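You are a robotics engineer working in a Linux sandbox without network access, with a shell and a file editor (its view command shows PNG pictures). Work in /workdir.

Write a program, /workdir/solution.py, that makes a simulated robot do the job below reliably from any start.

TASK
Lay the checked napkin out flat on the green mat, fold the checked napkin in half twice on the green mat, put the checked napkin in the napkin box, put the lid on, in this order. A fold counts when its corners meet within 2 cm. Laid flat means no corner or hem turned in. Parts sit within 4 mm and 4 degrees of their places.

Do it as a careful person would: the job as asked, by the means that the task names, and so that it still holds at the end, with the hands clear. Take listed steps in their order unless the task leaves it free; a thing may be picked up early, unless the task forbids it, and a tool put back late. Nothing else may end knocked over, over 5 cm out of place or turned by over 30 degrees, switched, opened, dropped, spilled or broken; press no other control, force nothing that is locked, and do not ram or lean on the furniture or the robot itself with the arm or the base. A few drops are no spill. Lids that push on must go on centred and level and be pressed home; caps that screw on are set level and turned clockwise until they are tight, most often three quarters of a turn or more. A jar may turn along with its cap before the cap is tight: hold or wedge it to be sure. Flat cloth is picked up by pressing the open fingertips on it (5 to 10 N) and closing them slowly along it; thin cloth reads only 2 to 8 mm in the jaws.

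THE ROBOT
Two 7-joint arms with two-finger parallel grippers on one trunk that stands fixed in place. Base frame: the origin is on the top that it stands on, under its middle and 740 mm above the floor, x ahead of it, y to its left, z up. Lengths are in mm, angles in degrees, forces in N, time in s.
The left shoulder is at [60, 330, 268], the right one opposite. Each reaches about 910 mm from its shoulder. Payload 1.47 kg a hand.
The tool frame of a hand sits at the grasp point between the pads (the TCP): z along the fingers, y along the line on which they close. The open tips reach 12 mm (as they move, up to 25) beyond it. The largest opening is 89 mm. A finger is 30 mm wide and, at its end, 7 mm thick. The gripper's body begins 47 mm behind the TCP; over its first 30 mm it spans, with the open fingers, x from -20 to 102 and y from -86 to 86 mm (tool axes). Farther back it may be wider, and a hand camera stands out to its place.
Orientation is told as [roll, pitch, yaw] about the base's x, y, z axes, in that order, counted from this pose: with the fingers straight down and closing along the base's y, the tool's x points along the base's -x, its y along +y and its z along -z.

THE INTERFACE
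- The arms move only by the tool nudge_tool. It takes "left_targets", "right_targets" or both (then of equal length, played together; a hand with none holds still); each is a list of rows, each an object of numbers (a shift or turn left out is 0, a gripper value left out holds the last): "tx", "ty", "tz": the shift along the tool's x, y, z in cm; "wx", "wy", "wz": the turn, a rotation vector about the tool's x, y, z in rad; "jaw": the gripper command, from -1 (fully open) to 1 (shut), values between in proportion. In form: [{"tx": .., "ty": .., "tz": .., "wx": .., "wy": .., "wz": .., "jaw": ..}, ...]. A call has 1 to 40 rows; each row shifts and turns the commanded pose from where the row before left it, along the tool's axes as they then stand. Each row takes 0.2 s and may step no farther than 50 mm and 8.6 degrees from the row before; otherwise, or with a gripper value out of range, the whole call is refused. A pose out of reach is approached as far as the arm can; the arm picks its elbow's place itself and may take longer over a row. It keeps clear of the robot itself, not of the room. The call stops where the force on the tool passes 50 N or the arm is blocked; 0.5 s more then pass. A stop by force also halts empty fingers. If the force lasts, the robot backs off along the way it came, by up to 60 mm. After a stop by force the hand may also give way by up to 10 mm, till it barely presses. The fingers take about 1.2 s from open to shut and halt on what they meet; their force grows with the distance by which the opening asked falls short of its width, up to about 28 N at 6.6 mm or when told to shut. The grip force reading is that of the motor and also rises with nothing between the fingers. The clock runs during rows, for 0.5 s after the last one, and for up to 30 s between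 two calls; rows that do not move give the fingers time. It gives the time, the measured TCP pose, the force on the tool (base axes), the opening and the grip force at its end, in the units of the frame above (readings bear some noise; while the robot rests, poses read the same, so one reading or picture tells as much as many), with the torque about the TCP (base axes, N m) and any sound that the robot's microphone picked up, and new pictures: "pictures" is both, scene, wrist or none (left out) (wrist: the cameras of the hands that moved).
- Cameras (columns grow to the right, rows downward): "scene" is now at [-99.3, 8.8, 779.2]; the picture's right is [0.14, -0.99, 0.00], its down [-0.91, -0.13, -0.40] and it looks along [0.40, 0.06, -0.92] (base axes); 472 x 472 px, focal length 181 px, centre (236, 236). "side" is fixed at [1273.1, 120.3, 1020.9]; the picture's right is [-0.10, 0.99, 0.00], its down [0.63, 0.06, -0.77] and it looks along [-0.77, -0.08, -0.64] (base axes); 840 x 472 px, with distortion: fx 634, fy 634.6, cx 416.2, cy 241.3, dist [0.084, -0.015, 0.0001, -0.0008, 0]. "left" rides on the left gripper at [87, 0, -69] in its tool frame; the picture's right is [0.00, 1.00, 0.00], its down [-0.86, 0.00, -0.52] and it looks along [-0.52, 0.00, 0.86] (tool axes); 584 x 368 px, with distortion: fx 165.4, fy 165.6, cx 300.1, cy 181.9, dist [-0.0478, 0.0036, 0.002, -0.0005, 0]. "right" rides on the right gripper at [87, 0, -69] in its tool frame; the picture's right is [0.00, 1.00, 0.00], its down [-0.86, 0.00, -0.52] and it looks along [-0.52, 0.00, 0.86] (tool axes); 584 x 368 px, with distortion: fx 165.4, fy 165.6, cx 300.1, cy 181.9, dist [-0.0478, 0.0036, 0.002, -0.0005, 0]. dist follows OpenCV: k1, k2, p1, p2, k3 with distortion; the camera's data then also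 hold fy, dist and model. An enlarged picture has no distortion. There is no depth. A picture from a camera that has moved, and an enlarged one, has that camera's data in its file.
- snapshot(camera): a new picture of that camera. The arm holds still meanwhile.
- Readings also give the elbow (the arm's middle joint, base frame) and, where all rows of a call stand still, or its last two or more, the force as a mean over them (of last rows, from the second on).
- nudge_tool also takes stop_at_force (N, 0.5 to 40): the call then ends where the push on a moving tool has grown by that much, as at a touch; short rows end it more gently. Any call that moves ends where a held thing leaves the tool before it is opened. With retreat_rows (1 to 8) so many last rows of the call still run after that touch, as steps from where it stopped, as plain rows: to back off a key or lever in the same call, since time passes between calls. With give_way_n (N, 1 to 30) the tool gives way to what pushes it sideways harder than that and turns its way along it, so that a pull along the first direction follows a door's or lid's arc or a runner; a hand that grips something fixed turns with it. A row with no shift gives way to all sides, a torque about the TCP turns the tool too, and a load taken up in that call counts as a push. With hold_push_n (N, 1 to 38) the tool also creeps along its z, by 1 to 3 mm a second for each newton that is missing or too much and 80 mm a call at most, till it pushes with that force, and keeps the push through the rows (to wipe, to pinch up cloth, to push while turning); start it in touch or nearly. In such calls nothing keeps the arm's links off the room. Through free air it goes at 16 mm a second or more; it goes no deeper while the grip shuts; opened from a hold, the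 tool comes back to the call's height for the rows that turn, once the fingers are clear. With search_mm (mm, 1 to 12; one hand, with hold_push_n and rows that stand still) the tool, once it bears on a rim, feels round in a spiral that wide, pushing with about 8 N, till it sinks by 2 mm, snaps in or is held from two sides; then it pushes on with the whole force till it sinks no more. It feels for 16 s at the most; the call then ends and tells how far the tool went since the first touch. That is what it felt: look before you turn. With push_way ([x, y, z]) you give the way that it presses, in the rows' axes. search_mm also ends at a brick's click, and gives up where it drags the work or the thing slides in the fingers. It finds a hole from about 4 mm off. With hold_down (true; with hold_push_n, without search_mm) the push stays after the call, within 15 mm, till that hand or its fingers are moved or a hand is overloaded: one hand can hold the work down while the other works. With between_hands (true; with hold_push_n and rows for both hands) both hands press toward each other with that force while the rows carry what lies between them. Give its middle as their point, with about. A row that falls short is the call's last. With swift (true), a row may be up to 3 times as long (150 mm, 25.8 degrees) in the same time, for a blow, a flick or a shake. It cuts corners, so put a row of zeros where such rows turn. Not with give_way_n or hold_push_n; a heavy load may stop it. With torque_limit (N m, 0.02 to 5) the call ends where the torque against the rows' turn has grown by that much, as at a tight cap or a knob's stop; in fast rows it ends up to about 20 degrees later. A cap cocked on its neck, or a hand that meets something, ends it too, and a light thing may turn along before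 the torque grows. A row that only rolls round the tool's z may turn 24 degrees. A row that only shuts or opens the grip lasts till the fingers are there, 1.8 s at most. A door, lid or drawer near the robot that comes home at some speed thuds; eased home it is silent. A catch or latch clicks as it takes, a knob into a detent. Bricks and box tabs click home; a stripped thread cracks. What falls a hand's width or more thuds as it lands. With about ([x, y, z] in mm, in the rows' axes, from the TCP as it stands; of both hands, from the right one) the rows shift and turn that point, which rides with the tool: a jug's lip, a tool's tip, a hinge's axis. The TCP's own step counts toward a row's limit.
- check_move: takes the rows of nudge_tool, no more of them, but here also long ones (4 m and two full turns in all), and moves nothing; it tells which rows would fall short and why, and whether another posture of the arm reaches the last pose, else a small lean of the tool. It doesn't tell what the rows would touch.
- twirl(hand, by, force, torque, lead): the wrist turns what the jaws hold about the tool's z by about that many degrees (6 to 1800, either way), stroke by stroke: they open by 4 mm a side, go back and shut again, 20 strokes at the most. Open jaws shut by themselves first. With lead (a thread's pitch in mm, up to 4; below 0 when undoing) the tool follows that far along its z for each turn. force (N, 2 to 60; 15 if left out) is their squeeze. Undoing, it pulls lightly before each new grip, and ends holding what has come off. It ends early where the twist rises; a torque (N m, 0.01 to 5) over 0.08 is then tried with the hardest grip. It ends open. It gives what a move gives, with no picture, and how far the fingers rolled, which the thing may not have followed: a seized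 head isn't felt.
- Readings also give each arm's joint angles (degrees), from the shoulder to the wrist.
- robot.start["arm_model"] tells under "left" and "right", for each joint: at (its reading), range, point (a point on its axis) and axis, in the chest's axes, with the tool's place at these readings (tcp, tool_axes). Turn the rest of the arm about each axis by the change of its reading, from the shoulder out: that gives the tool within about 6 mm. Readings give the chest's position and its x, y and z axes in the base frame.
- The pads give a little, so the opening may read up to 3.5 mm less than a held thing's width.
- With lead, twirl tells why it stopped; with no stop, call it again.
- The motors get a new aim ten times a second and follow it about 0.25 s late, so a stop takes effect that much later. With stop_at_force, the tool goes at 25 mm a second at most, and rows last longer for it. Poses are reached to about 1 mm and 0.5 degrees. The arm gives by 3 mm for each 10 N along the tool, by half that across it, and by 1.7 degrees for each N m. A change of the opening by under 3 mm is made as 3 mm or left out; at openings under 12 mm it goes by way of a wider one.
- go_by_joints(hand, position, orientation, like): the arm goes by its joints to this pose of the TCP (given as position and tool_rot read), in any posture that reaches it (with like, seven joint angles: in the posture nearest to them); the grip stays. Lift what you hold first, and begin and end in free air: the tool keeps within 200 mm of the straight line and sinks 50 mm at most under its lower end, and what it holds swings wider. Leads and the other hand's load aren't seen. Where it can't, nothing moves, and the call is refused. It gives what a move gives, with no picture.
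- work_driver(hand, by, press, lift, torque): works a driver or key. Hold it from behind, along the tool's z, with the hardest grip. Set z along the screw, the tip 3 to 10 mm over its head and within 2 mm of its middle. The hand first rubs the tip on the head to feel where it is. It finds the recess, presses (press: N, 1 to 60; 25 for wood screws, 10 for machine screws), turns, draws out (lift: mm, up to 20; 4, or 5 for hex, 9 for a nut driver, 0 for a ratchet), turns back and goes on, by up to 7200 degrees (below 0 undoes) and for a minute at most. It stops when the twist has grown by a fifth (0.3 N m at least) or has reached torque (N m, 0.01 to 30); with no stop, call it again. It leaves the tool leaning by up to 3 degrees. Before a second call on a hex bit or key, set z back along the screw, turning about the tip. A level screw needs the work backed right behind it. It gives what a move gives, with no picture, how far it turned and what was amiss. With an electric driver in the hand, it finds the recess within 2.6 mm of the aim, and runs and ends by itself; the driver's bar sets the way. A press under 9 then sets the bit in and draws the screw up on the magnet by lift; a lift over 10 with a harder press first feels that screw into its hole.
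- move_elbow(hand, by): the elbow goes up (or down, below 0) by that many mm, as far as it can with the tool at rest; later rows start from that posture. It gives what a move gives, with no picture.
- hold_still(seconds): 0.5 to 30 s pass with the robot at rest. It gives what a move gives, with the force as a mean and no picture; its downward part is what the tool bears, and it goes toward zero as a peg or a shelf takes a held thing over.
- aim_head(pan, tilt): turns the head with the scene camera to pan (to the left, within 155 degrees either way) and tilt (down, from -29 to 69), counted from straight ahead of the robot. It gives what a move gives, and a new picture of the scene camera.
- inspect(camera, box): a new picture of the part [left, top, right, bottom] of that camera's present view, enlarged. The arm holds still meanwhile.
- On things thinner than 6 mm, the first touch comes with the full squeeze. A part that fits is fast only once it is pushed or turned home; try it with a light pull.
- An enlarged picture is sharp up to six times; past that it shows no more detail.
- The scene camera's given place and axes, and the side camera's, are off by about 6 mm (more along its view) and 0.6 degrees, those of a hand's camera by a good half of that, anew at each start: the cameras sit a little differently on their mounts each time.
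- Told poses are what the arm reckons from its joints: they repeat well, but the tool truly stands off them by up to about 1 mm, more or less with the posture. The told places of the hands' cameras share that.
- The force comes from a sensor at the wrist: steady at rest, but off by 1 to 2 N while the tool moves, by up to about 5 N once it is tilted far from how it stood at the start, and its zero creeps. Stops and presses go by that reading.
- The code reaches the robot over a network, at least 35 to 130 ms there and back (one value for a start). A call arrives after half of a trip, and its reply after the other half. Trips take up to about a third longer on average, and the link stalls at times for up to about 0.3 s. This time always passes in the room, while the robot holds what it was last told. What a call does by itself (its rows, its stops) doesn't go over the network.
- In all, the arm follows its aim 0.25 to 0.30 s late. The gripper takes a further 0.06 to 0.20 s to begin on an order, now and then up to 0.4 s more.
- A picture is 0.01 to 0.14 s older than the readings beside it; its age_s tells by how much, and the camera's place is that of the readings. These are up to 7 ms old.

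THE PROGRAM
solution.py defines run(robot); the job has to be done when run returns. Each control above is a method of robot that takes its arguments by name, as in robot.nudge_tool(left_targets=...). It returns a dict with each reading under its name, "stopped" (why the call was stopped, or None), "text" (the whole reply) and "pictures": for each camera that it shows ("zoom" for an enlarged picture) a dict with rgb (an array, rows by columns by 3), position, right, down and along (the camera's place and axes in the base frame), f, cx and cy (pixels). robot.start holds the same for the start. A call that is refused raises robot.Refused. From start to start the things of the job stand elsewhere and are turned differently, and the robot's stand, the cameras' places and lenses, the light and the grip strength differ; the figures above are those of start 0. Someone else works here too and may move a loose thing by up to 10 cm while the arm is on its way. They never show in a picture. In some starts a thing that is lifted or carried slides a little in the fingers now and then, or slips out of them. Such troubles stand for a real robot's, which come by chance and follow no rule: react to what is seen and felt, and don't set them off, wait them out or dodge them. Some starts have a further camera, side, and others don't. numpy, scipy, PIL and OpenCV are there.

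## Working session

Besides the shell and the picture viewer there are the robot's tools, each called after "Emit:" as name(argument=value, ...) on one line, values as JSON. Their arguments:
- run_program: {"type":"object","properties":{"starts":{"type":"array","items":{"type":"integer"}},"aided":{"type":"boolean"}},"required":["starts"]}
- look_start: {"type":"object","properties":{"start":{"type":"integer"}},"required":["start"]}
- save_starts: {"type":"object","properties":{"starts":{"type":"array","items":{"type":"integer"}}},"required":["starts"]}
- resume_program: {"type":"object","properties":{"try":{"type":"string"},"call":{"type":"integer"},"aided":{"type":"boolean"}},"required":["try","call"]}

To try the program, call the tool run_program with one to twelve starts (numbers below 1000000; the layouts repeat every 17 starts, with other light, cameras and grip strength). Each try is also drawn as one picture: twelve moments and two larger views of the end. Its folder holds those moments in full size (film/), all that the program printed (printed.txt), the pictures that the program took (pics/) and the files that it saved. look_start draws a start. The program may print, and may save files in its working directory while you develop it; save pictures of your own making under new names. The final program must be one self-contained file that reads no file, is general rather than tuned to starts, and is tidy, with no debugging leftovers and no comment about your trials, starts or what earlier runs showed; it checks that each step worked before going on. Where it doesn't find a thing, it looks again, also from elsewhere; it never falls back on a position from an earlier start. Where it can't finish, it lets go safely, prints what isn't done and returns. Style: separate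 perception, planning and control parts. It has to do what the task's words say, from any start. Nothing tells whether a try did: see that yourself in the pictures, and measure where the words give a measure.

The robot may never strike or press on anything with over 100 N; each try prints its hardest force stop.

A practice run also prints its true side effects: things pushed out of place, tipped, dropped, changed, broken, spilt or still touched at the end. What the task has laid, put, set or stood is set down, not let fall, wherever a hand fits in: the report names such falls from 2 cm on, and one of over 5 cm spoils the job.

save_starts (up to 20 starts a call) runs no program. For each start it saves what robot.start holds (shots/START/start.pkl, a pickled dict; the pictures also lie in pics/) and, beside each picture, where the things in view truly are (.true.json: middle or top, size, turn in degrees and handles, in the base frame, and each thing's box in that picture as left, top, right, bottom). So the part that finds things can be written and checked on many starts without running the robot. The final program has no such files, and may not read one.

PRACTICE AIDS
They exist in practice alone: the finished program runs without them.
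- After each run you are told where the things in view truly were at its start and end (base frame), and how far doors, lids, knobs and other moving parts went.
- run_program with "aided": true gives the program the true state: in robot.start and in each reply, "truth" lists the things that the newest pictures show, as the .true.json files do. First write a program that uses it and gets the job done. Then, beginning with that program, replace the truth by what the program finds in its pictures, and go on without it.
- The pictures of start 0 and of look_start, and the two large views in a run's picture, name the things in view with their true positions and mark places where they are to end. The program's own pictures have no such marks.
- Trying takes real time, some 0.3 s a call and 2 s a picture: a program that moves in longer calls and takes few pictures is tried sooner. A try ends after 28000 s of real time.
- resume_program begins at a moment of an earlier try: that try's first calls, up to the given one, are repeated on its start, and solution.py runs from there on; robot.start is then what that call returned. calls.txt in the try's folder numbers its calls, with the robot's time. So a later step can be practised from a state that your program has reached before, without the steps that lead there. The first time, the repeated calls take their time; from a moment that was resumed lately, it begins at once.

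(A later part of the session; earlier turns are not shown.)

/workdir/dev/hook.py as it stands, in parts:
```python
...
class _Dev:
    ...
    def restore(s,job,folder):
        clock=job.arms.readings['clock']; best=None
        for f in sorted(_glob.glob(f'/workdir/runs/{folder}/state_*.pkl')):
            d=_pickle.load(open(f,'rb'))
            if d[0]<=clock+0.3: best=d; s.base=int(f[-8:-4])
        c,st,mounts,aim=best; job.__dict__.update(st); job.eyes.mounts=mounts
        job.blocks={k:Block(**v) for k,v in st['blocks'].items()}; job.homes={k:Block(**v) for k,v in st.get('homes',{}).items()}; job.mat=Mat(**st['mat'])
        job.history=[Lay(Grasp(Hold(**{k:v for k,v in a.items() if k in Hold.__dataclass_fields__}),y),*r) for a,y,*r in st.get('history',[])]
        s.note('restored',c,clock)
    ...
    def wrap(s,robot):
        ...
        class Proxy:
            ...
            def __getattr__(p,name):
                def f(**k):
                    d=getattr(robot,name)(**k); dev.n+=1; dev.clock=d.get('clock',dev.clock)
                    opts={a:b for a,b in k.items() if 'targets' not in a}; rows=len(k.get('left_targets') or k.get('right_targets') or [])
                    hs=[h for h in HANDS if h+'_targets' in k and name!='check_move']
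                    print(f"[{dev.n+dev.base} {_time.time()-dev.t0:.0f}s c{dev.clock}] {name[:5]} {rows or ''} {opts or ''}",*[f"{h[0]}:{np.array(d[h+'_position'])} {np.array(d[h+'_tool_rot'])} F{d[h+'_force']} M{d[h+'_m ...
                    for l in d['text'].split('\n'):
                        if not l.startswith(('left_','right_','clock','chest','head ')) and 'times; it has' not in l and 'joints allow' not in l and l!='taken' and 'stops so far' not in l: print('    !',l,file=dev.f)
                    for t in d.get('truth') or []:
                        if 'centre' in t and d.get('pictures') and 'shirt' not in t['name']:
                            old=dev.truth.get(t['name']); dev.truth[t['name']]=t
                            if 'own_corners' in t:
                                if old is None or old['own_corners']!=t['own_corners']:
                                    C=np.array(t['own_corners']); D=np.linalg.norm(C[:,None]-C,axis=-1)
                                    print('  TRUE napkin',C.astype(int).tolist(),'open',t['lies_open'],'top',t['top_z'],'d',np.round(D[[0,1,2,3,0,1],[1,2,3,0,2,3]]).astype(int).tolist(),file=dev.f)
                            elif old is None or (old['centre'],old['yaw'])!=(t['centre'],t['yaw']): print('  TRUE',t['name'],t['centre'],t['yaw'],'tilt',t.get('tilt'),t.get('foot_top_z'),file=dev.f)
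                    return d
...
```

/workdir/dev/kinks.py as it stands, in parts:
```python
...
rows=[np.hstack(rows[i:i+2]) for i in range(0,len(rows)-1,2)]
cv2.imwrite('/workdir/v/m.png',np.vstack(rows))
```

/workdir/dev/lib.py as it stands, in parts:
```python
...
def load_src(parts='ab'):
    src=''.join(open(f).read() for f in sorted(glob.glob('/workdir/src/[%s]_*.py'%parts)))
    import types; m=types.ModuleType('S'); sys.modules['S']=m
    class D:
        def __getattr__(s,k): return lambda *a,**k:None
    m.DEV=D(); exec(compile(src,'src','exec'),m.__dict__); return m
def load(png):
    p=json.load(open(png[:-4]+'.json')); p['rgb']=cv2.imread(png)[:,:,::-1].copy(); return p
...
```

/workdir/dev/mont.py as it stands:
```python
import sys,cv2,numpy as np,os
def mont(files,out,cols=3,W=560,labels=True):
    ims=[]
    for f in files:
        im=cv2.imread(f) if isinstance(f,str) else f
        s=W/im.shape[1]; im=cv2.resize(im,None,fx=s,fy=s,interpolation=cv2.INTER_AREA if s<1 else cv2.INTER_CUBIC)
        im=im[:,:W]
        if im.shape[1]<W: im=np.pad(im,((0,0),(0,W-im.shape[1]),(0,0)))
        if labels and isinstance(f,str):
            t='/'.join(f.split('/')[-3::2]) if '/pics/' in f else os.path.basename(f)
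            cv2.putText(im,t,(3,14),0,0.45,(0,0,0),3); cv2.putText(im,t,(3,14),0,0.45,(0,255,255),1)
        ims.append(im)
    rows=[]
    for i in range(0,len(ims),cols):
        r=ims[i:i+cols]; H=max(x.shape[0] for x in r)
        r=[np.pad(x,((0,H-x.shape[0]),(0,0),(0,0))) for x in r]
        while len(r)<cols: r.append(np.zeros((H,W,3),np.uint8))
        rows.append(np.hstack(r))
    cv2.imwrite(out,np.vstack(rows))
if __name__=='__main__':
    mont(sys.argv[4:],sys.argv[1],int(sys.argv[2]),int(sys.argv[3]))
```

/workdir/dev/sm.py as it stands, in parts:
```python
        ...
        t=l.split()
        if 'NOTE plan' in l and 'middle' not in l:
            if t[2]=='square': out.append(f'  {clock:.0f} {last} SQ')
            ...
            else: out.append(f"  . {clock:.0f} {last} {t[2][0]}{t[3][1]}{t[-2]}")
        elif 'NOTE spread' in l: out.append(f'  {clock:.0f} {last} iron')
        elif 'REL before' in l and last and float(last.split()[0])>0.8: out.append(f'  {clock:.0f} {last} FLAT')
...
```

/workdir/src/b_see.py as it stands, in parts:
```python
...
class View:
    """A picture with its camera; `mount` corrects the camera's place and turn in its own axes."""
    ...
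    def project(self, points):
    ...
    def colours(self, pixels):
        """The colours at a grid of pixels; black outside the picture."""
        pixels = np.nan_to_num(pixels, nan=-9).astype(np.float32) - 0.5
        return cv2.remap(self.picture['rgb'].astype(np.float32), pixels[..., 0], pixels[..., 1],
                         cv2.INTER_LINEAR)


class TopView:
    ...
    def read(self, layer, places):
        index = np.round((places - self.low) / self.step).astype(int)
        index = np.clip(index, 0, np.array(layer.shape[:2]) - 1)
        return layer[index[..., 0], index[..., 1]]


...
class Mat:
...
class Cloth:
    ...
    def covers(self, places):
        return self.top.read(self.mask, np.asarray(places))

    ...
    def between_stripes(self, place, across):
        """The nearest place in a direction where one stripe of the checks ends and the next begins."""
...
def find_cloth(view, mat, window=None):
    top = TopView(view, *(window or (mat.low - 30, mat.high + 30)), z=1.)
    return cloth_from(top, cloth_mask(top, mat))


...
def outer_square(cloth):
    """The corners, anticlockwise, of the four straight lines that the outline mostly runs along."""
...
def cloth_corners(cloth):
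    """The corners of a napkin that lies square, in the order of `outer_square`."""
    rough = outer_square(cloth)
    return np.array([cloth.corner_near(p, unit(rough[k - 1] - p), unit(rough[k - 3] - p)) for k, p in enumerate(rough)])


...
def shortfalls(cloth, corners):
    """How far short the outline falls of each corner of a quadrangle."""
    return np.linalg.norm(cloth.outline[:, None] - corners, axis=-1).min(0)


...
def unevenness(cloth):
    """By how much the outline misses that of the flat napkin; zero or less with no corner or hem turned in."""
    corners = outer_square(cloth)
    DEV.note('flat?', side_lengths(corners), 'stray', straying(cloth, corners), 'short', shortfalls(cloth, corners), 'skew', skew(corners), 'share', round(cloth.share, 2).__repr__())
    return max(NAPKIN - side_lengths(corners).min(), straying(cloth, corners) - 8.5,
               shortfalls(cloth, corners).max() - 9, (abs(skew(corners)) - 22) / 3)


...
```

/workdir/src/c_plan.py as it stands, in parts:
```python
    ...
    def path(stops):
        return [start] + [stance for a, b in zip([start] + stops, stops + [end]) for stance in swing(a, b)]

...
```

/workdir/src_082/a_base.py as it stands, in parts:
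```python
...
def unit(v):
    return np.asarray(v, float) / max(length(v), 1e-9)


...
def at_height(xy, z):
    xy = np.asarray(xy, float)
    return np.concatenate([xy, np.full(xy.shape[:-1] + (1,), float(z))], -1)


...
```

```bash
cd /workdir; cat dev/lib.py; sed -n 1,110p src/b_see.py
```

```text
import sys,os,glob,json,pickle
import numpy as np,cv2
sys.path.insert(0,'/workdir/dev')
from mont import mont
np.set_printoptions(precision=1,suppress=True,linewidth=200)
def load_src(parts='ab'):
    src=''.join(open(f).read() for f in sorted(glob.glob('/workdir/src/[%s]_*.py'%parts)))
    import types; m=types.ModuleType('S'); sys.modules['S']=m
    class D:
        def __getattr__(s,k): return lambda *a,**k:None
    m.DEV=D(); exec(compile(src,'src','exec'),m.__dict__); return m
def load(png):
    p=json.load(open(png[:-4]+'.json')); p['rgb']=cv2.imread(png)[:,:,::-1].copy(); return p
def draw(cloth,marks=(),crop=None):
    t=cloth.top; im=np.ascontiguousarray(np.clip(t.rgb,0,255).astype(np.uint8)[::-1,::-1,::-1]); H,W=im.shape[:2]
    px=lambda p:(int(round(W-1-(p[1]-t.low[1])/t.step)),int(round(H-1-(p[0]-t.low[0])/t.step)))
    for p in cloth.outline[::2]: cv2.circle(im,px(p),0,(255,0,255),-1)
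    for c in cloth.corners:
        col=(0,0,255) if c.quality>0.4 else (255,0,0)
        cv2.circle(im,px(c.place),4,col,1); cv2.putText(im,'%d'%(c.quality*100),px(c.place-c.inward*22+[-6,14]),0,0.6,col,2)
    for p in marks: cv2.drawMarker(im,px(p),(0,0,0),cv2.MARKER_CROSS,14,2)
    return im

def survey_of(S,run,call):
    """cloth, mat, state of the survey that ended at that call"""
    clock,st,mounts,aim=pickle.load(open(f'/workdir/runs/{run}/state_{call:04d}.pkl','rb'))
    mat=S.Mat(**st['mat']); n=pic_of(run,call)
    return S.find_cloth(S.View(load(n),mounts['right']),mat),mat,st,mounts,aim
def pic_of(run,call):
    L=[l for l in open(f'/workdir/runs/{run}/log.txt') if l.startswith('[') and l.split()[3].startswith('inspe')]
    k=[int(l.split()[0][1:]) for l in L].index(call)
    return sorted(glob.glob(f'/workdir/runs/{run}/pics/*_zoom.png'))[k]


# ======================================================================================
# Perception
# ======================================================================================

NAPKIN = 308.
STRIPE = 19.4          # the napkin's middle lines run between two of its stripes
BOX = Block(np.zeros(2), 0., side=202., top=40.)
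LID = Block(np.zeros(2), 0., side=212., top=24.)
BOX_INSIDE = 196.


class View:
    """A picture with its camera; `mount` corrects the camera's place and turn in its own axes."""

    def __init__(self, picture, mount=np.zeros(6)):
        axes = np.array([picture[name] for name in ('right', 'down', 'along')], float)
        self.picture = picture
        self.origin = np.asarray(picture['position'], float) + mount[:3] @ axes
        self.axes = Rotation.from_rotvec(mount[3:], degrees=True).as_matrix() @ axes

    def project(self, points):
        lens = self.picture
        x, y, z = np.moveaxis((np.asarray(points, float) - self.origin) @ self.axes.T, -1, 0)
        z = np.where(z > 0.35 * np.hypot(x, y), z, np.nan)
        x, y = x / z, y / z
        k1, k2, p1, p2, k3 = lens.get('dist', np.zeros(5))
        r = x * x + y * y
        gain = 1 + k1 * r + k2 * r ** 2 + k3 * r ** 3
        u = x * gain + 2 * p1 * x * y + p2 * (r + 2 * x * x)
        v = y * gain + p1 * (r + 2 * y * y) + 2 * p2 * x * y
        return np.stack([lens['f'] * u + lens['cx'], lens.get('fy', lens['f']) * v + lens['cy']], -1)

    def colours(self, pixels):
        """The colours at a grid of pixels; black outside the picture."""
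        pixels = np.nan_to_num(pixels, nan=-9).astype(np.float32) - 0.5
        return cv2.remap(self.picture['rgb'].astype(np.float32), pixels[..., 0], pixels[..., 1],
                         cv2.INTER_LINEAR)


class TopView:
    """A picture mapped onto a level plane; rows run along x and columns along y."""

    def __init__(self, view, low, high, z=0., step=1.):
        self.low, self.step = np.asarray(low, float), step
        self.xy = np.stack(np.meshgrid(np.arange(low[0], high[0], step), np.arange(low[1], high[1], step),
                                       indexing='ij'), -1)
        self.rgb = view.colours(view.project(at_height(self.xy, z)))
        self.seen = self.rgb.sum(-1) > 0

    def places(self, contour):
        return self.low + contour.reshape(-1, 2)[:, ::-1] * self.step

    def inside(self, polygon):
        pixels = np.round((polygon - self.low)[:, ::-1] / self.step).astype(np.int32)
        return cv2.fillPoly(np.zeros(self.seen.shape, np.uint8), [pixels], 1) > 0

    def read(self, layer, places):
        index = np.round((places - self.low) / self.step).astype(int)
        index = np.clip(index, 0, np.array(layer.shape[:2]) - 1)
        return layer[index[..., 0], index[..., 1]]


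def greenness(rgb):
    return (rgb[..., 1] - rgb[..., 0]) / (rgb.sum(-1) + 20)


def blueness(rgb):
    return (rgb[..., 2] - np.maximum(rgb[..., 0], rgb[..., 1])) / (rgb.sum(-1) + 20)


def warmth(rgb):
    return (rgb[..., 0] - rgb[..., 2]) / (rgb.sum(-1) + 20)


def is_blue(rgb):
    return (blueness(rgb) > -0.005) & (warmth(rgb) < -0.06)


def is_green(rgb):
    return (greenness(rgb) > 0.05) & (blueness(rgb) < -0.015)


def tidy(mask, operation, size):
    kernel = cv2.getStructuringElement(cv2.MORPH_ELLIPSE, (size, size))
    return cv2.morphologyEx(mask.astype(np.uint8), operation, kernel) > 0


def largest_contour(mask):
    contours = cv2.findContours(mask.astype(np.uint8), cv2.RETR_EXTERNAL, cv2.CHAIN_APPROX_NONE)[0]
    return max(contours, key=cv2.contourArea, default=None)


# ----- mat, box and lid ---------------------------------------------------------------

TABLE_LOW, TABLE_HIGH = (-30, -780), (840, 780)


@dataclass
class Mat:
    low: np.ndarray
    high: np.ndarray

    @property
    def centre(self):
        return (self.low + self.high) / 2

    def margin(self, points):
        """How far the outermost of the points lies inside the mat."""
```

```bash
cd /workdir; cat > dev/flatset.py <<'E'
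import re,glob,pickle,sys
from lib import *
S=load_src('ab')
out=[]
for run in sorted(glob.glob('/workdir/runs/08[23]_start*'))+sorted(glob.glob('/workdir/runs/079_start*')):
    name=run.split('/')[-1]; L=open(run+'/log.txt').read().split('\n')
    states=sorted(glob.glob(run+'/state_*.pkl'))
    if not states: continue
    clock,st,mounts,aim=pickle.load(open(states[0],'rb')); mat=S.Mat(**st['mat'])
    zooms=sorted(glob.glob(run+'/pics/*_zoom.png')); k=-1; C=None; pend=None
    for i,l in enumerate(L):
        if l.startswith('[') and l.split()[3].startswith('inspe'): k+=1; call=int(l.split()[0][1:])
        if 'TRUE napkin' in l: C=np.array(eval(l.split('napkin')[1].split('open')[0]),float); op=float(l.split('open')[1].split()[0])
        if 'flat?' in l and C is not None and op>0.92 and pend!=k:
            pend=k
            nxt=next((x for x in L[i:] if 'NOTE plan' in x or 'NOTE spread' in x),'')
            out.append(dict(run=name,call=call,png=zooms[k],mount=mounts['right'],mat=st['mat'],C=C,open=op,acc='plan middle' in nxt,nxt=nxt.strip()))
pickle.dump(out,open('/tmp/flatset.pkl','wb')); print(len(out),sum(o['acc'] for o in out))
tiles=[]
for o in out:
    if not o['acc']: continue
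    v=S.View(load(o['png']),o['mount']); cl=S.find_cloth(v,S.Mat(**o['mat'])); Q=S.outer_square(cl); sh=S.shortfalls(cl,Q)
    for k in range(4):
        a,b=S.unit(Q[k-1]-Q[k]),S.unit(Q[k-3]-Q[k]); g=np.arange(-15,65,0.5)
        xy=Q[k]+g[:,None,None]*a+g[None,:,None]*b
        im=np.clip(v.colours(v.project(S.at_height(xy,1.))),0,255).astype(np.uint8)[:,:,::-1].copy()
        c=o['C'][np.argmin(np.linalg.norm(o['C'][:,:2]-Q[k],axis=1))]; uv=np.linalg.solve(np.c_[a,b],c[:2]-Q[k])
        cv2.circle(im,(int((uv[1]+15)*2),int((uv[0]+15)*2)),3,(255,0,0),1); cv2.circle(im,(30,30),2,(0,0,0),-1)
        cv2.putText(im,f"{o['run'][1:3]}_{o['run'][9:]} z{c[2]:.0f} s{sh[k]:.0f}",(2,155),0,0.5,(0,0,0),2)
        tiles.append((np.hypot(*uv),c[2],im,o['run'],uv,sh[k]))
tiles.sort(key=lambda t:-t[0])
for t in tiles[:30]: print(t[3],t[4],t[1],round(t[5],1))
sel=tiles[:36]+tiles[-24:]
cv2.imwrite('/workdir/v/m.png',np.vstack([np.hstack([t[2] for t in sel[r*12:r*12+12]]) for r in range(5)]))
E
cd dev && PYTHONPATH=. python3 flatset.py
```

```text
Traceback (most recent call last):
  File "/workdir/dev/flatset.py", line 2, in <module>
    from lib import *
  File "/workdir/dev/lib.py", line 2, in <module>
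    import numpy as np,cv2
ModuleNotFoundError: No module named 'cv2'
```

View /workdir/v/m.png

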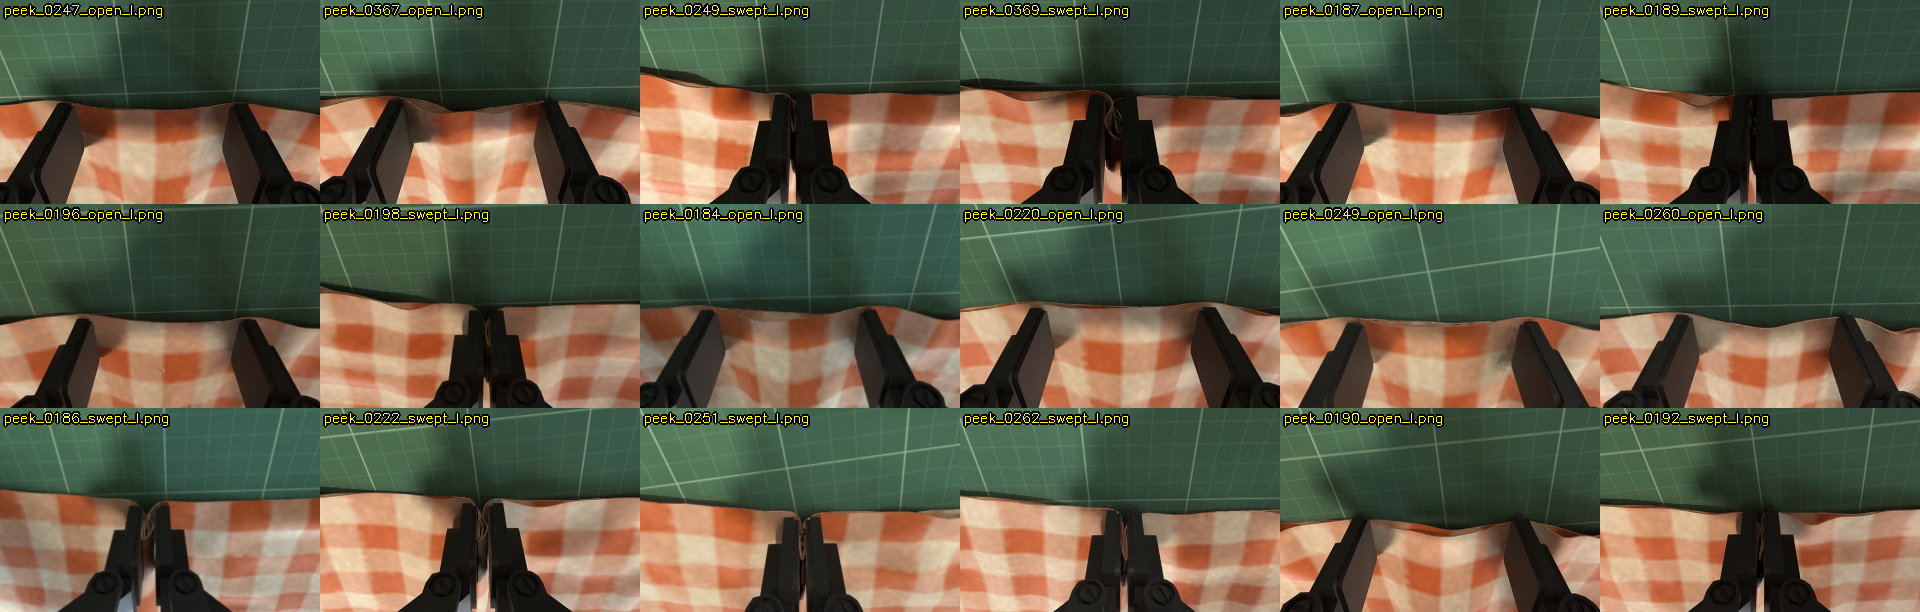

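```bash
cd /workdir; python3 dev/flatset.py
```

```text
Traceback (most recent call last):
  File "/workdir/dev/flatset.py", line 13, in <module>
    if 'TRUE napkin' in l: C=np.array(eval(l.split('napkin')[1].split('open')[0]),float); op=float(l.split('open')[1].split()[0])
                                      ~~~~^^^^^^^^^^^^^^^^^^^^^^^^^^^^^^^^^^^^^^^
  File "<string>", line 1
    box [253.0, 158.0, 20.0] -163.0 tilt 0 [0.0, 40.0]
                                    ^^^^
SyntaxError: invalid syntax
```

```bash
cd /workdir; sed -i "s/if 'TRUE napkin' in l/if 'TRUE napkin [' in l/" dev/flatset.py; python3 dev/flatset.py
```

```text
115 29
082_start26 [ 5.5 18.8] 1.0 6.2
083_start17 [13.2 11.4] 1.0 7.2
082_start25 [14.8  3.3] 1.0 5.9
082_start23 [ 3.9 14.3] 16.0 4.0
079_start15 [ 6.4 12.5] 14.0 6.1
082_start25 [ 5.7 12.8] 1.0 1.9
079_start12 [12.6 -6. ] 1.0 4.1
082_start30 [ 4.1 11.9] 1.0 7.8
083_start18 [-2.2 12.2] 1.0 7.3
083_start18 [ 2.3 11.8] 6.0 5.6
083_start18 [ 2.9 10.4] 14.0 2.0
082_start21 [4.6 9.7] 10.0 3.9
082_start33 [7.5 7.3] 8.0 3.5
083_start21 [7.9 6.7] 1.0 6.4
083_start22 [7.6 6.8] 2.0 7.7
082_start23 [4.1 9.3] 1.0 6.7
079_start14 [8.  5.9] 9.0 2.6
083_start32 [2.9 9.1] 4.0 5.9
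083_start24 [8.  4.5] 11.0 1.1
079_start14 [6.6 6.4] 7.0 4.4
083_start31 [8.7 1.5] 1.0 6.4
079_start15 [7.3 4.3] 6.0 5.1
082_start19 [7.1 4.5] 1.0 8.0
079_start6 [5.8 6.1] 11.0 2.0
083_start18 [7.5 3.8] 11.0 4.9
083_start31 [8.1 2. ] 1.0 6.3
082_start21 [1.7 8.2] 1.0 5.3
079_start6 [1.7 8.1] 4.0 6.7
079_start14 [ 7.9 -2.2] 6.0 3.0
079_start7 [-2.9  7.6] 1.0 7.0
```

View /workdir/v/m.png

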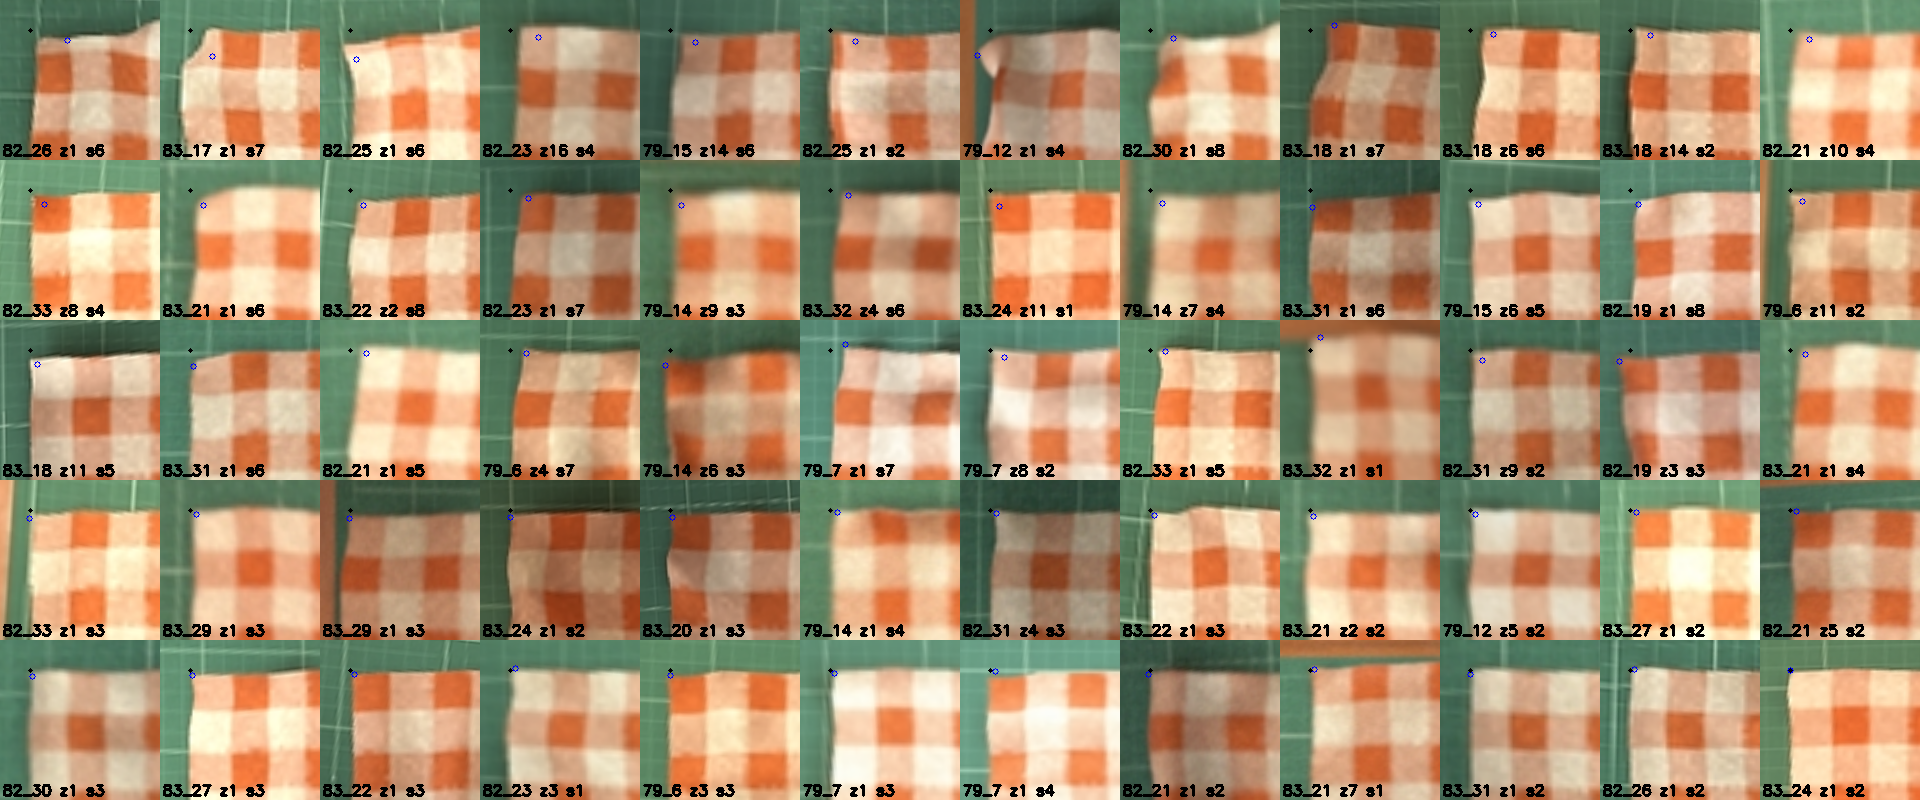

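```bash
cd /workdir; cat > /tmp/cc.py <<'E'
import sys; sys.path.insert(0,'/workdir/dev')
from lib import *
S=load_src('ab'); out=pickle.load(open('/tmp/flatset.pkl','rb'))
ST=19.6
def by_checks(cl):
    cs=S.cloth_corners(cl); res=[]
    for k,c in enumerate(cs):
        a,b=S.unit(cs[k-1]-c),S.unit(cs[k-3]-c)
        p=c+34*(a+b)
        for w in (a,b): p=cl.between_stripes(p,w)
        ideal=p-2*ST*(a+b)
        g=np.arange(1.,20,1); sq=ideal+g[:,None,None]*a+g[None,:,None]*b
        res.append((ideal,1-cl.covers(sq).mean(),a,b))
    return res
rows=[]
for o in out:
    v=S.View(load(o['png']),o['mount']); cl=S.find_cloth(v,S.Mat(**o['mat']))
    if S.unevenness(cl)>3: continue
    Q=S.outer_square(cl); sh=S.shortfalls(cl,Q)
    for k,(ideal,miss,a,b) in enumerate(by_checks(cl)):
        c=o['C'][np.argmin(np.linalg.norm(o['C'][:,:2]-ideal,axis=1))]; uv=np.linalg.solve(np.c_[a,b],c[:2]-ideal)
        g=np.arange(-15,65,0.5); xy=ideal+g[:,None,None]*a+g[None,:,None]*b
        im=np.clip(v.colours(v.project(S.at_height(xy,1.))),0,255).astype(np.uint8)[:,:,::-1].copy()
        cv2.circle(im,(int((uv[1]+15)*2),int((uv[0]+15)*2)),3,(255,0,0),1); cv2.rectangle(im,(30,30),(69,69),(0,0,0),1)
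        cv2.putText(im,f"{o['run'][1:3]}_{o['run'][9:]} z{c[2]:.0f} m{miss*100:.0f}",(2,155),0,0.5,(0,0,0),2)
        rows.append((miss,S.shortfalls(cl,ideal[None])[0],np.hypot(*uv),c[2],uv,sh[k],o['run'],o['call'],o['acc'],im))
rows.sort(key=lambda r:-r[0]); print(len(rows))
for r in rows[:36]: print('miss %.2f short %.1f true %.1f z%.0f'%r[:4],r[4],'old %.1f'%r[5],*r[6:9])
print('largest true among the rest'); 
for r in sorted(rows[36:],key=lambda r:-r[2])[:10]: print('miss %.2f short %.1f true %.1f z%.0f'%r[:4],r[4],'old %.1f'%r[5],*r[6:9])
cv2.imwrite('/workdir/v/m.png',np.vstack([np.hstack([t[-1] for t in rows[r*12:r*12+12]]) for r in range(3)]))
E
python3 /tmp/cc.py
```

```text
300
miss 0.74 short 17.9 true 23.5 z1 [23.   4.6] old 5.7 082_start17 158 False
miss 0.65 short 14.3 true 18.1 z1 [15.3  9.5] old 8.6 082_start30 138 False
miss 0.63 short 14.3 true 22.2 z1 [14.3 17.1] old 11.6 082_start26 124 False
miss 0.61 short 13.1 true 13.1 z1 [11.8  5.8] old 4.1 079_start12 196 True
miss 0.60 short 12.6 true 17.9 z1 [17.5  4. ] old 2.8 082_start19 125 False
miss 0.58 short 12.8 true 22.4 z1 [14.4 17.3] old 6.2 082_start26 137 True
miss 0.54 short 13.2 true 15.9 z1 [10.  12.4] old 9.7 083_start18 172 False
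miss 0.54 short 10.1 true 11.1 z2 [-2.8 10.7] old 1.8 082_start26 124 False
miss 0.54 short 12.6 true 15.1 z1 [12.9  8. ] old 8.6 079_start12 183 False
miss 0.53 short 11.8 true 15.5 z2 [12.   9.9] old 5.7 082_start30 151 False
miss 0.53 short 12.6 true 16.1 z1 [11.  11.7] old 7.8 082_start30 159 True
miss 0.53 short 10.8 true 20.6 z1 [19.  8.] old 3.1 082_start23 233 False
miss 0.52 short 10.6 true 15.2 z1 [ 4.  14.7] old 5.8 082_start17 158 False
miss 0.52 short 11.3 true 20.7 z18 [15.6 13.6] old 8.2 082_start31 154 False
miss 0.52 short 12.0 true 14.6 z1 [12.8  6.9] old 7.9 079_start12 173 False
miss 0.51 short 10.7 true 20.2 z1 [20.   2.8] old 2.4 082_start20 196 False
miss 0.51 short 10.9 true 12.8 z1 [ 2.1 12.6] old 2.8 082_start30 138 False
miss 0.48 short 10.6 true 22.9 z1 [ 4.4 22.4] old 1.5 082_start20 196 False
miss 0.47 short 11.1 true 17.3 z6 [16.8  4.1] old 7.5 083_start32 111 False
miss 0.44 short 9.8 true 4.7 z1 [1.8 4.3] old 0.8 079_start12 196 True
miss 0.41 short 9.7 true 13.7 z1 [11.4  7.6] old 5.3 079_start12 163 False
miss 0.40 short 9.0 true 13.3 z1 [ 1.4 13.2] old 7.3 083_start18 309 True
miss 0.40 short 9.6 true 12.9 z5 [ 6.3 11.2] old 9.6 083_start18 202 False
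miss 0.39 short 9.6 true 15.4 z12 [ 5.  14.6] old 11.5 079_start5 189 False
miss 0.39 short 9.5 true 13.0 z1 [-1.1 13. ] old 7.9 082_start23 233 False
miss 0.37 short 8.6 true 4.4 z1 [2.4 3.6] old 0.8 083_start32 124 True
miss 0.36 short 9.1 true 10.3 z1 [9.3 4.3] old 1.3 079_start12 163 False
miss 0.34 short 5.9 true 16.5 z11 [11.4 11.9] old 0.9 079_start14 137 False
miss 0.34 short 10.1 true 16.2 z10 [13.3  9.2] old 11.1 082_start31 137 False
miss 0.34 short 8.7 true 24.1 z1 [11.9 21. ] old 6.2 083_start18 142 False
miss 0.32 short 11.5 true 21.1 z1 [14.1 15.7] old 7.2 083_start17 157 True
miss 0.32 short 7.6 true 14.0 z4 [ 0.3 14. ] old 8.0 083_start32 111 False
miss 0.32 short 7.0 true 12.9 z14 [12.9  0.7] old 4.9 079_start5 189 False
miss 0.30 short 6.9 true 8.6 z1 [ 8.5 -0.8] old 5.0 079_start7 138 False
miss 0.29 short 7.9 true 9.5 z1 [4.  8.7] old 7.6 082_start31 154 False
miss 0.29 short 6.9 true 17.1 z16 [16.4  4.7] old 6.2 079_start14 163 False
largest true among the rest
miss 0.24 short 10.5 true 21.0 z1 [15.  14.8] old 9.7 082_start23 254 False
miss 0.19 short 9.6 true 20.7 z1 [13.2 15.9] old 8.4 082_start23 246 False
miss 0.23 short 10.7 true 20.6 z1 [14.2 15. ] old 9.8 082_start23 262 False
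miss 0.19 short 9.3 true 18.4 z1 [14.  11.9] old 10.7 083_start31 205 False
miss 0.24 short 7.7 true 18.1 z1 [10.7 14.6] old 2.5 083_start17 144 False
miss 0.25 short 7.7 true 16.7 z15 [ 2.7 16.5] old 7.5 083_start18 202 False
miss 0.19 short 9.3 true 16.7 z1 [12.9 10.6] old 10.1 083_start22 164 False
miss 0.11 short 7.2 true 15.8 z1 [11.9 10.4] old 8.3 083_start21 328 False
miss 0.09 short 7.5 true 15.5 z1 [ 9.3 12.5] old 7.3 083_start22 151 False
miss 0.17 short 5.9 true 15.2 z14 [ 6.1 13.9] old 8.3 079_start14 163 False
```

View /workdir/v/m.png

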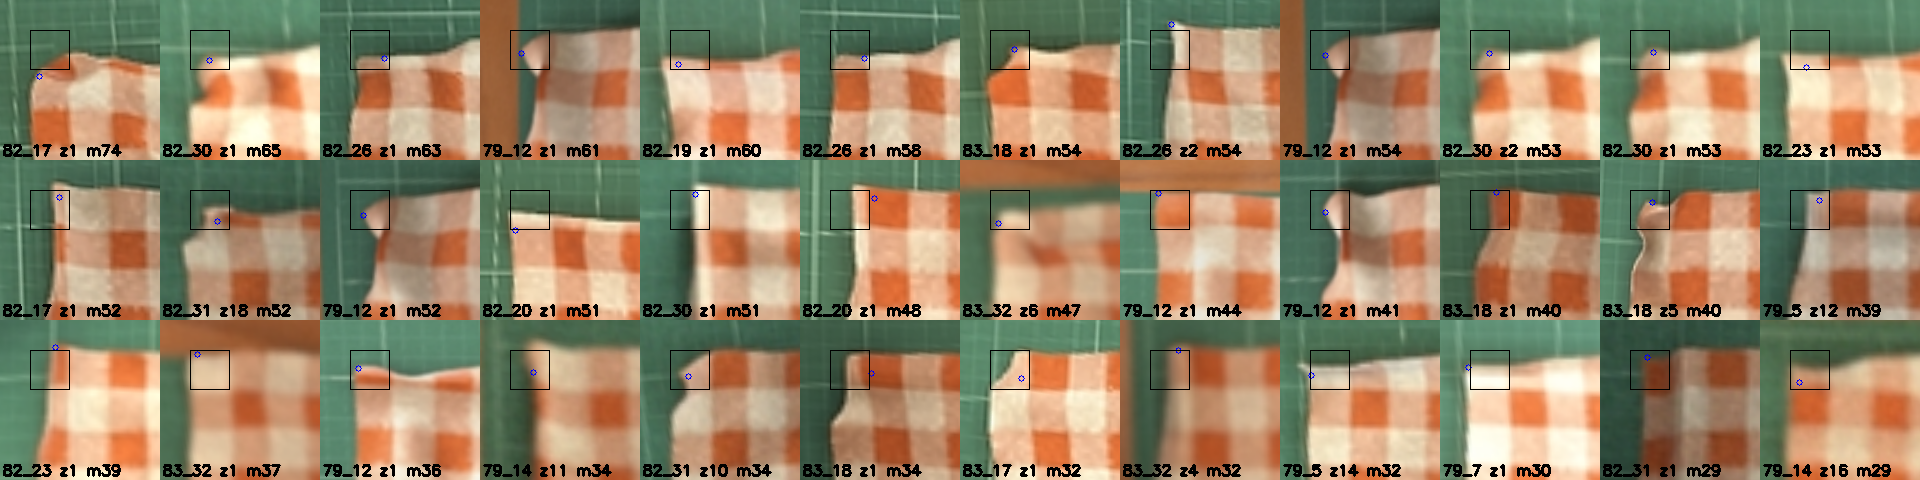

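```bash
cd /workdir; cat >> /tmp/cc.py <<'E'
A=np.array([[r[1],r[2],r[3],r[5],r[8]] for r in rows])
print('short bins: n, true quartiles (z<=4) | (z>4)')
for lo,hi in ((0,3),(3,4),(4,5),(5,6),(6,7),(7,8),(8,9),(9,10),(10,30)):
    m=(A[:,0]>=lo)&(A[:,0]<hi); print(lo,hi,m.sum(),np.sort(A[m&(A[:,2]<=4),1]).round()[-14:],'|',np.sort(A[m&(A[:,2]>4),1]).round()[-10:])
import collections
acc=collections.defaultdict(list)
for r in rows:
    if r[8]: acc[(r[6],r[7])].append((round(r[1],1),round(r[2]),int(r[3])))
for k,v in sorted(acc.items(),key=lambda kv:-max(kv[1])[0]): print(k,sorted(v)[::-1])
E
python3 /tmp/cc.py | tail -40
```

```text
miss 0.09 short 7.5 true 15.5 z1 [ 9.3 12.5] old 7.3 083_start22 151 False
miss 0.17 short 5.9 true 15.2 z14 [ 6.1 13.9] old 8.3 079_start14 163 False
short bins: n, true quartiles (z<=4) | (z>4)
0 3 124 [5. 5. 5. 5. 5. 5. 5. 5. 6. 6. 6. 6. 6. 7.] | [ 8.  9. 10. 10. 11. 11. 11. 11. 12. 12.]
3 4 47 [5. 5. 5. 5. 5. 6. 6. 6. 6. 6. 7. 7. 7. 7.] | [ 3.  5.  5.  6.  6.  8. 10.]
4 5 34 [5. 6. 6. 6. 7. 7. 7. 7. 7. 8. 8. 8. 8. 9.] | [ 6. 11. 11. 12.]
5 6 27 [ 6.  6.  7.  7.  8.  8.  8.  9.  9.  9. 10. 10. 11. 12.] | [11. 12. 15. 15. 16.]
6 7 21 [ 7.  7.  7.  7.  8.  8.  8.  8.  8.  8.  9.  9.  9. 13.] | [12. 17.]
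7 8 9 [ 8. 10. 11. 14. 16. 16. 18.] | [13. 17.]
8 9 5 [ 4.  8.  9. 11. 24.] | []
9 10 10 [ 5. 10. 13. 13. 14. 17. 18. 21.] | [13. 15.]
10 30 23 [16. 16. 16. 18. 18. 20. 21. 21. 21. 21. 22. 22. 23. 23.] | [16. 17. 21.]
('079_start12', 196) [(np.float64(13.1), 13, 1), (np.float64(9.8), 5, 1), (np.float64(3.5), 5, 4), (np.float64(1.2), 3, 5)]
('082_start26', 137) [(np.float64(12.8), 22, 1), (np.float64(4.8), 4, 1), (np.float64(3.1), 4, 1), (np.float64(1.0), 4, 6)]
('082_start30', 159) [(np.float64(12.6), 16, 1), (np.float64(4.6), 6, 1), (np.float64(3.3), 5, 3), (np.float64(3.1), 3, 1)]
('083_start17', 157) [(np.float64(11.5), 21, 1), (np.float64(4.4), 5, 3), (np.float64(1.1), 5, 11), (np.float64(0.9), 4, 10)]
('083_start18', 309) [(np.float64(9.0), 13, 1), (np.float64(2.3), 7, 12), (np.float64(2.0), 5, 11), (np.float64(1.8), 8, 6)]
('083_start32', 124) [(np.float64(8.6), 4, 1), (np.float64(4.4), 8, 1), (np.float64(3.3), 7, 4), (np.float64(0.3), 2, 4)]
('082_start17', 171) [(np.float64(8.1), 9, 1), (np.float64(6.0), 5, 1), (np.float64(5.2), 5, 2), (np.float64(3.6), 5, 1)]
('079_start6', 147) [(np.float64(6.7), 8, 4), (np.float64(3.2), 3, 3), (np.float64(2.6), 9, 11), (np.float64(0.1), 6, 10)]
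('083_start22', 194) [(np.float64(6.3), 6, 1), (np.float64(5.4), 8, 2), (np.float64(3.9), 5, 1), (np.float64(1.7), 2, 1)]
('082_start18', 142) [(np.float64(6.0), 6, 1), (np.float64(2.7), 5, 7), (np.float64(2.5), 7, 4), (np.float64(1.4), 4, 2)]
('079_start7', 151) [(np.float64(6.0), 7, 1), (np.float64(4.6), 4, 1), (np.float64(2.0), 3, 1), (np.float64(1.2), 8, 8)]
('083_start18', 215) [(np.float64(6.0), 8, 2), (np.float64(2.8), 6, 9), (np.float64(1.9), 11, 14), (np.float64(1.7), 5, 1)]
('083_start29', 226) [(np.float64(5.9), 7, 1), (np.float64(4.8), 5, 1), (np.float64(1.7), 6, 7), (np.float64(1.3), 3, 1)]
('082_start19', 138) [(np.float64(5.8), 6, 1), (np.float64(3.6), 3, 1), (np.float64(2.8), 6, 3), (np.float64(1.5), 4, 3)]
('083_start21', 341) [(np.float64(5.6), 10, 1), (np.float64(4.3), 5, 4), (np.float64(2.7), 4, 2), (np.float64(1.9), 7, 10)]
('083_start20', 158) [(np.float64(5.4), 6, 1), (np.float64(3.7), 4, 1), (np.float64(3.3), 4, 1), (np.float64(3.1), 4, 1)]
('083_start31', 235) [(np.float64(5.4), 8, 1), (np.float64(4.7), 7, 1), (np.float64(3.7), 7, 2), (np.float64(1.6), 1, 1)]
('083_start21', 221) [(np.float64(4.8), 5, 1), (np.float64(3.8), 7, 1), (np.float64(3.3), 3, 7), (np.float64(2.9), 5, 1)]
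('082_start33', 175) [(np.float64(4.5), 5, 1), (np.float64(4.3), 11, 8), (np.float64(2.3), 5, 1), (np.float64(2.2), 5, 11)]
('082_start23', 147) [(np.float64(4.5), 8, 1), (np.float64(3.4), 4, 1), (np.float64(2.7), 5, 3), (np.float64(1.0), 12, 16)]
('083_start23', 164) [(np.float64(4.4), 7, 1), (np.float64(3.3), 6, 1), (np.float64(2.9), 6, 8), (np.float64(2.7), 4, 1)]
('083_start25', 150) [(np.float64(4.1), 4, 1), (np.float64(3.3), 4, 3), (np.float64(1.8), 4, 4), (np.float64(1.0), 7, 8)]
('082_start31', 167) [(np.float64(4.1), 4, 1), (np.float64(3.9), 6, 1), (np.float64(2.3), 3, 4), (np.float64(1.4), 7, 9)]
('083_start24', 137) [(np.float64(4.0), 4, 1), (np.float64(3.6), 2, 1), (np.float64(1.3), 4, 2), (np.float64(0.4), 8, 11)]
('079_start14', 176) [(np.float64(3.7), 3, 1), (np.float64(1.6), 5, 6), (np.float64(1.3), 6, 7), (np.float64(1.0), 7, 9)]
('082_start21', 162) [(np.float64(3.4), 6, 1), (np.float64(3.0), 10, 10), (np.float64(2.4), 3, 5), (np.float64(2.4), 2, 1)]
('079_start15', 172) [(np.float64(2.9), 6, 6), (np.float64(2.7), 11, 14), (np.float64(2.1), 4, 2), (np.float64(0.9), 5, 11)]
('083_start27', 223) [(np.float64(2.7), 3, 1), (np.float64(2.6), 4, 5), (np.float64(1.4), 5, 6), (np.float64(1.3), 3, 1)]
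```

```bash
cd /workdir; grep -l "in the box" runs/*/log.txt; python3 - <<'E'
import re,glob
for f in sorted(glob.glob('runs/0[78]*_start*/log.txt')):
    L=open(f).read().split('\n')
    for i,l in enumerate(L):
        if 'STAGE packed' in l:
            j=i
            while j>0 and 'INFO scoop' not in L[j]: j-=1
            k=j
            while k>0 and 'RESULT' not in L[k]: k-=1
            print(f.split('/')[1],L[k].strip()[5:36],'|',L[j].strip()[10:],'|',*[s.strip()[5:] for s in L[i+1:i+7] if any(w in s for w in('RESULT','FOLD','SETBACK'))])
E
```

```text
runs/028_start1/log.txt
runs/028_start10/log.txt
runs/028_start2/log.txt
runs/028_start5/log.txt
runs/028_start6/log.txt
runs/028_start7/log.txt
runs/028_start9/log.txt
runs/038_start2/log.txt
runs/039_start4/log.txt
runs/039_start7/log.txt
runs/067_start8/log.txt
runs/071_start0/log.txt
runs/071_start10/log.txt
runs/071_start14/log.txt
runs/071_start2/log.txt
runs/071_start7/log.txt
runs/078_start8/log.txt
runs/083_start20/log.txt
071_start0 RESULT [3, 9, 10, 13, 14, 15] t | scoop [('left', 9.9, 4.8), ('right', 7.3, 7.3)] | RESULT [22, 31, 57, 79, 85, 107] top 67.0
071_start1 RESULT [20, 20, 24, 32, 41, 52] | scoop [('right', 2.9, 9.5)] | RESULT [18, 18, 26, 27, 36, 44] top 26.0 FOLD 2 [161.8 162.6 161.8 164.6] 8.5 [4.9 2.4 3.1 8.1]
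071_start10 RESULT [5, 8, 9, 29, 30, 31] to | scoop [('left', 9.6, 4.9), ('right', 8.8, 8.2)] | RESULT [18, 18, 169, 172, 183, 186] top 64.0
071_start14 RESULT [10, 11, 15, 27, 32, 35] | scoop [('right', 8.9, 8.4)] | RESULT [29, 37, 38, 49, 56, 79] top 47.0
071_start15 RESULT [4, 4, 6, 7, 9, 13] top  | scoop [('left', 8.8, 5.0)] | RESULT [8, 9, 10, 12, 14, 16] top 20.0 FOLD 2 [154.8 161.8 163.2 165.8] 4.4 [4.2 3.2 6.3 6.4]
071_start2 RESULT [8, 15, 20, 20, 33, 39]  | scoop [('right', 9.2, 7.5)] | RESULT [15, 18, 20, 31, 33, 43] top 35.0
071_start7 RESULT [12, 19, 19, 28, 34, 45] | scoop [('right', 3.6, 0.5)] | RESULT [28, 31, 37, 47, 55, 76] top 45.0
071_start9 RESULT [7, 17, 18, 23, 31, 38]  | scoop [('left', 3.2, 4.4), ('right', 2.7, 8.3)] | RESULT [7, 17, 21, 24, 33, 35] top 35.0 FOLD 2 [163.6 149.4 170.3 178.6] 13.3 [ 3.2 14.8  3.5 16.3]
078_start8 RESULT [4, 13, 13, 35, 36, 47]  | scoop 2.3 5.8 | RESULT [4, 4, 8, 21, 25, 27] top 29.0
079_start0 RESULT [21, 21, 22, 25, 28, 30] | scoop 4.0 5.5 | RESULT [12, 14, 18, 21, 23, 28] top 26.0 FOLD 2 [160.5 175.5 166.5 155.8] 8.9 [ 3.3 11.3 10.1  0.4]
079_start1 RESULT [2, 9, 11, 44, 52, 53] t | scoop 3.6 4.4 | RESULT [1, 7, 8, 46, 47, 48] top 22.0 FOLD 2 [160.5 164.8 162.5 159.9] 4.6 [0.6 6.9 4.  4.6]
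079_start10 RESULT [22, 25, 27, 40, 42, 46] | scoop 4.8 5.7 | RESULT [18, 20, 23, 29, 32, 35] top 32.0 FOLD 2 [166.  179.8 173.5 160.1] 18.4 [ 6.3 15.6 20.8  1.7]
079_start12 RESULT [5, 11, 12, 25, 25, 28]  | scoop 9.2 4.0 | RESULT [7, 16, 18, 27, 36, 38] top 23.0 FOLD 2 [162.1 170.  180.4 159.6] 18.4 [ 3.5  2.3 22.9  5.2]
079_start14 RESULT [7, 12, 18, 34, 38, 39]  | scoop 2.9 3.0 | RESULT [7, 11, 12, 12, 15, 16] top 28.0 FOLD 2 [160.5 164.8 171.3 162.4] 7.8 [4.9 5.3 9.8 1.5]
079_start15 RESULT [11, 18, 20, 37, 38, 41] | scoop 10.0 3.5 | RESULT [10, 21, 23, 31, 38, 39] top 22.0 FOLD 2 [161.  160.  166.2 158.4] 2.4 [2.1 2.3 3.6 3.9]
079_start5 RESULT [4, 7, 7, 8, 9, 10] top  | scoop 3.2 5.1 | RESULT [2, 4, 4, 5, 7, 7] top 21.0 FOLD 2 [163.2 161.9 161.7 161.8] 2.7 [1.8 4.1 3.5 1.8]
079_start7 RESULT [2, 10, 12, 15, 16, 18]  | scoop 3.2 4.6 | RESULT [1, 4, 5, 7, 11, 12] top 17.0 FOLD 2 [164.5 165.9 158.9 157.7] 3.2 [1.2 5.5 2.9 1.2]
082_start18 RESULT [5, 7, 8, 11, 14, 14] to | scoop 9.8 2.6 | RESULT [5, 5, 7, 16, 17, 20] top 23.0 FOLD 2 [160.7 169.8 167.5 158.8] 7.6 [2.4 2.9 9.2 3.1]
082_start19 RESULT [8, 11, 12, 14, 16, 17]  | scoop 9.6 4.4 | RESULT [7, 7, 9, 18, 21, 23] top 26.0 FOLD 2 [161.8 164.2 167.8 158.9] 3.7 [2.2 3.4 2.7 5. ]
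082_start25 RESULT [7, 13, 14, 16, 17, 18]  | scoop 9.5 2.9 |
082_start26 RESULT [7, 10, 12, 15, 19, 20]  | scoop 10.1 3.1 | RESULT [11, 16, 17, 17, 20, 21] top 23.0 FOLD 2 [158.  160.8 170.6 157. ] 2.6 [3.  2.3 4.3 3.5]
082_start30 RESULT [7, 9, 9, 9, 11, 11] top | scoop 9.1 2.7 | RESULT [6, 8, 8, 15, 17, 17] top 30.0 FOLD 2 [158.4 163.4 162.9 159. ] 4.5 [2.4 1.6 5.  3.8]
082_start31 RESULT [4, 8, 9, 11, 11, 12] to | scoop 2.8 4.2 | RESULT [3, 5, 7, 7, 9, 12] top 24.0 FOLD 2 [161.8 168.4 160.1 157.5] 2.2 [3.2 3.1 4.  0.6]
083_start17 RESULT [4, 8, 9, 23, 23, 30] to | scoop 3.3 6.7 (32, 4.0, 8) | RESULT [5, 17, 17, 24, 33, 34] top 22.0 FOLD 2 [162.2 171.4 168.8 158.2] 10.9 [ 2.2  3.1 14.3  1.8]
083_start20 RESULT [3, 5, 6, 6, 7, 8] top 2 | scoop 1.7 5.7 (22, 2.9, 8) | RESULT [3, 3, 7, 7, 8, 8] top 23.0 SETBACK round the napkin does not lie in the box
083_start22 RESULT [5, 6, 7, 8, 8, 8] top 1 | scoop 2.3 11.1 (32, 2.0, 13) | RESULT [6, 6, 6, 13, 15, 18] top 27.0 FOLD 2 [162.  166.1 165.3 158.5] 3.3 [2.3 2.3 5.  2. ]
083_start23 RESULT [3, 4, 4, 12, 15, 16] to | scoop 3.5 10.1 (32, 2.0, 13) | RESULT [2, 4, 6, 14, 16, 17] top 29.0 FOLD 2 [156.8 166.3 161.4 156. ] 4.0 [3.3 5.9 4.4 1.8]
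083_start24 RESULT [4, 11, 11, 15, 17, 21]  | scoop 3.2 11.3 (32, 2.0, 13) | RESULT [6, 7, 9, 10, 11, 12] top 22.0 FOLD 2 [163.7 163.  157.9 160.3] 2.3 [3.1 2.7 3.5 1. ]
083_start25 RESULT [2, 4, 6, 8, 9, 12] top  | scoop 2.3 12.4 (32, 2.0, 13) | RESULT [6, 7, 11, 22, 25, 31] top 20.0 FOLD 2 [157.9 173.7 171.6 157.4] 13.3 [ 3.8  2.1 16.   3.3]
083_start27 RESULT [5, 5, 10, 10, 11, 11] t | scoop 7.2 12.4 (32, 2.0, 13) | RESULT [4, 5, 5, 6, 6, 7] top 16.0 FOLD 2 [162.  160.5 162.6 157.9] 1.9 [2.6 1.9 3.2 1.5]
083_start29 RESULT [2, 5, 6, 8, 9, 10] top  | scoop 4.1 10.0 (32, 2.0, 13) | RESULT [2, 7, 9, 11, 12, 13] top 24.0 FOLD 2 [160.  167.6 162.6 156.5] 5.5 [2.6 6.9 2.  2.7]
```

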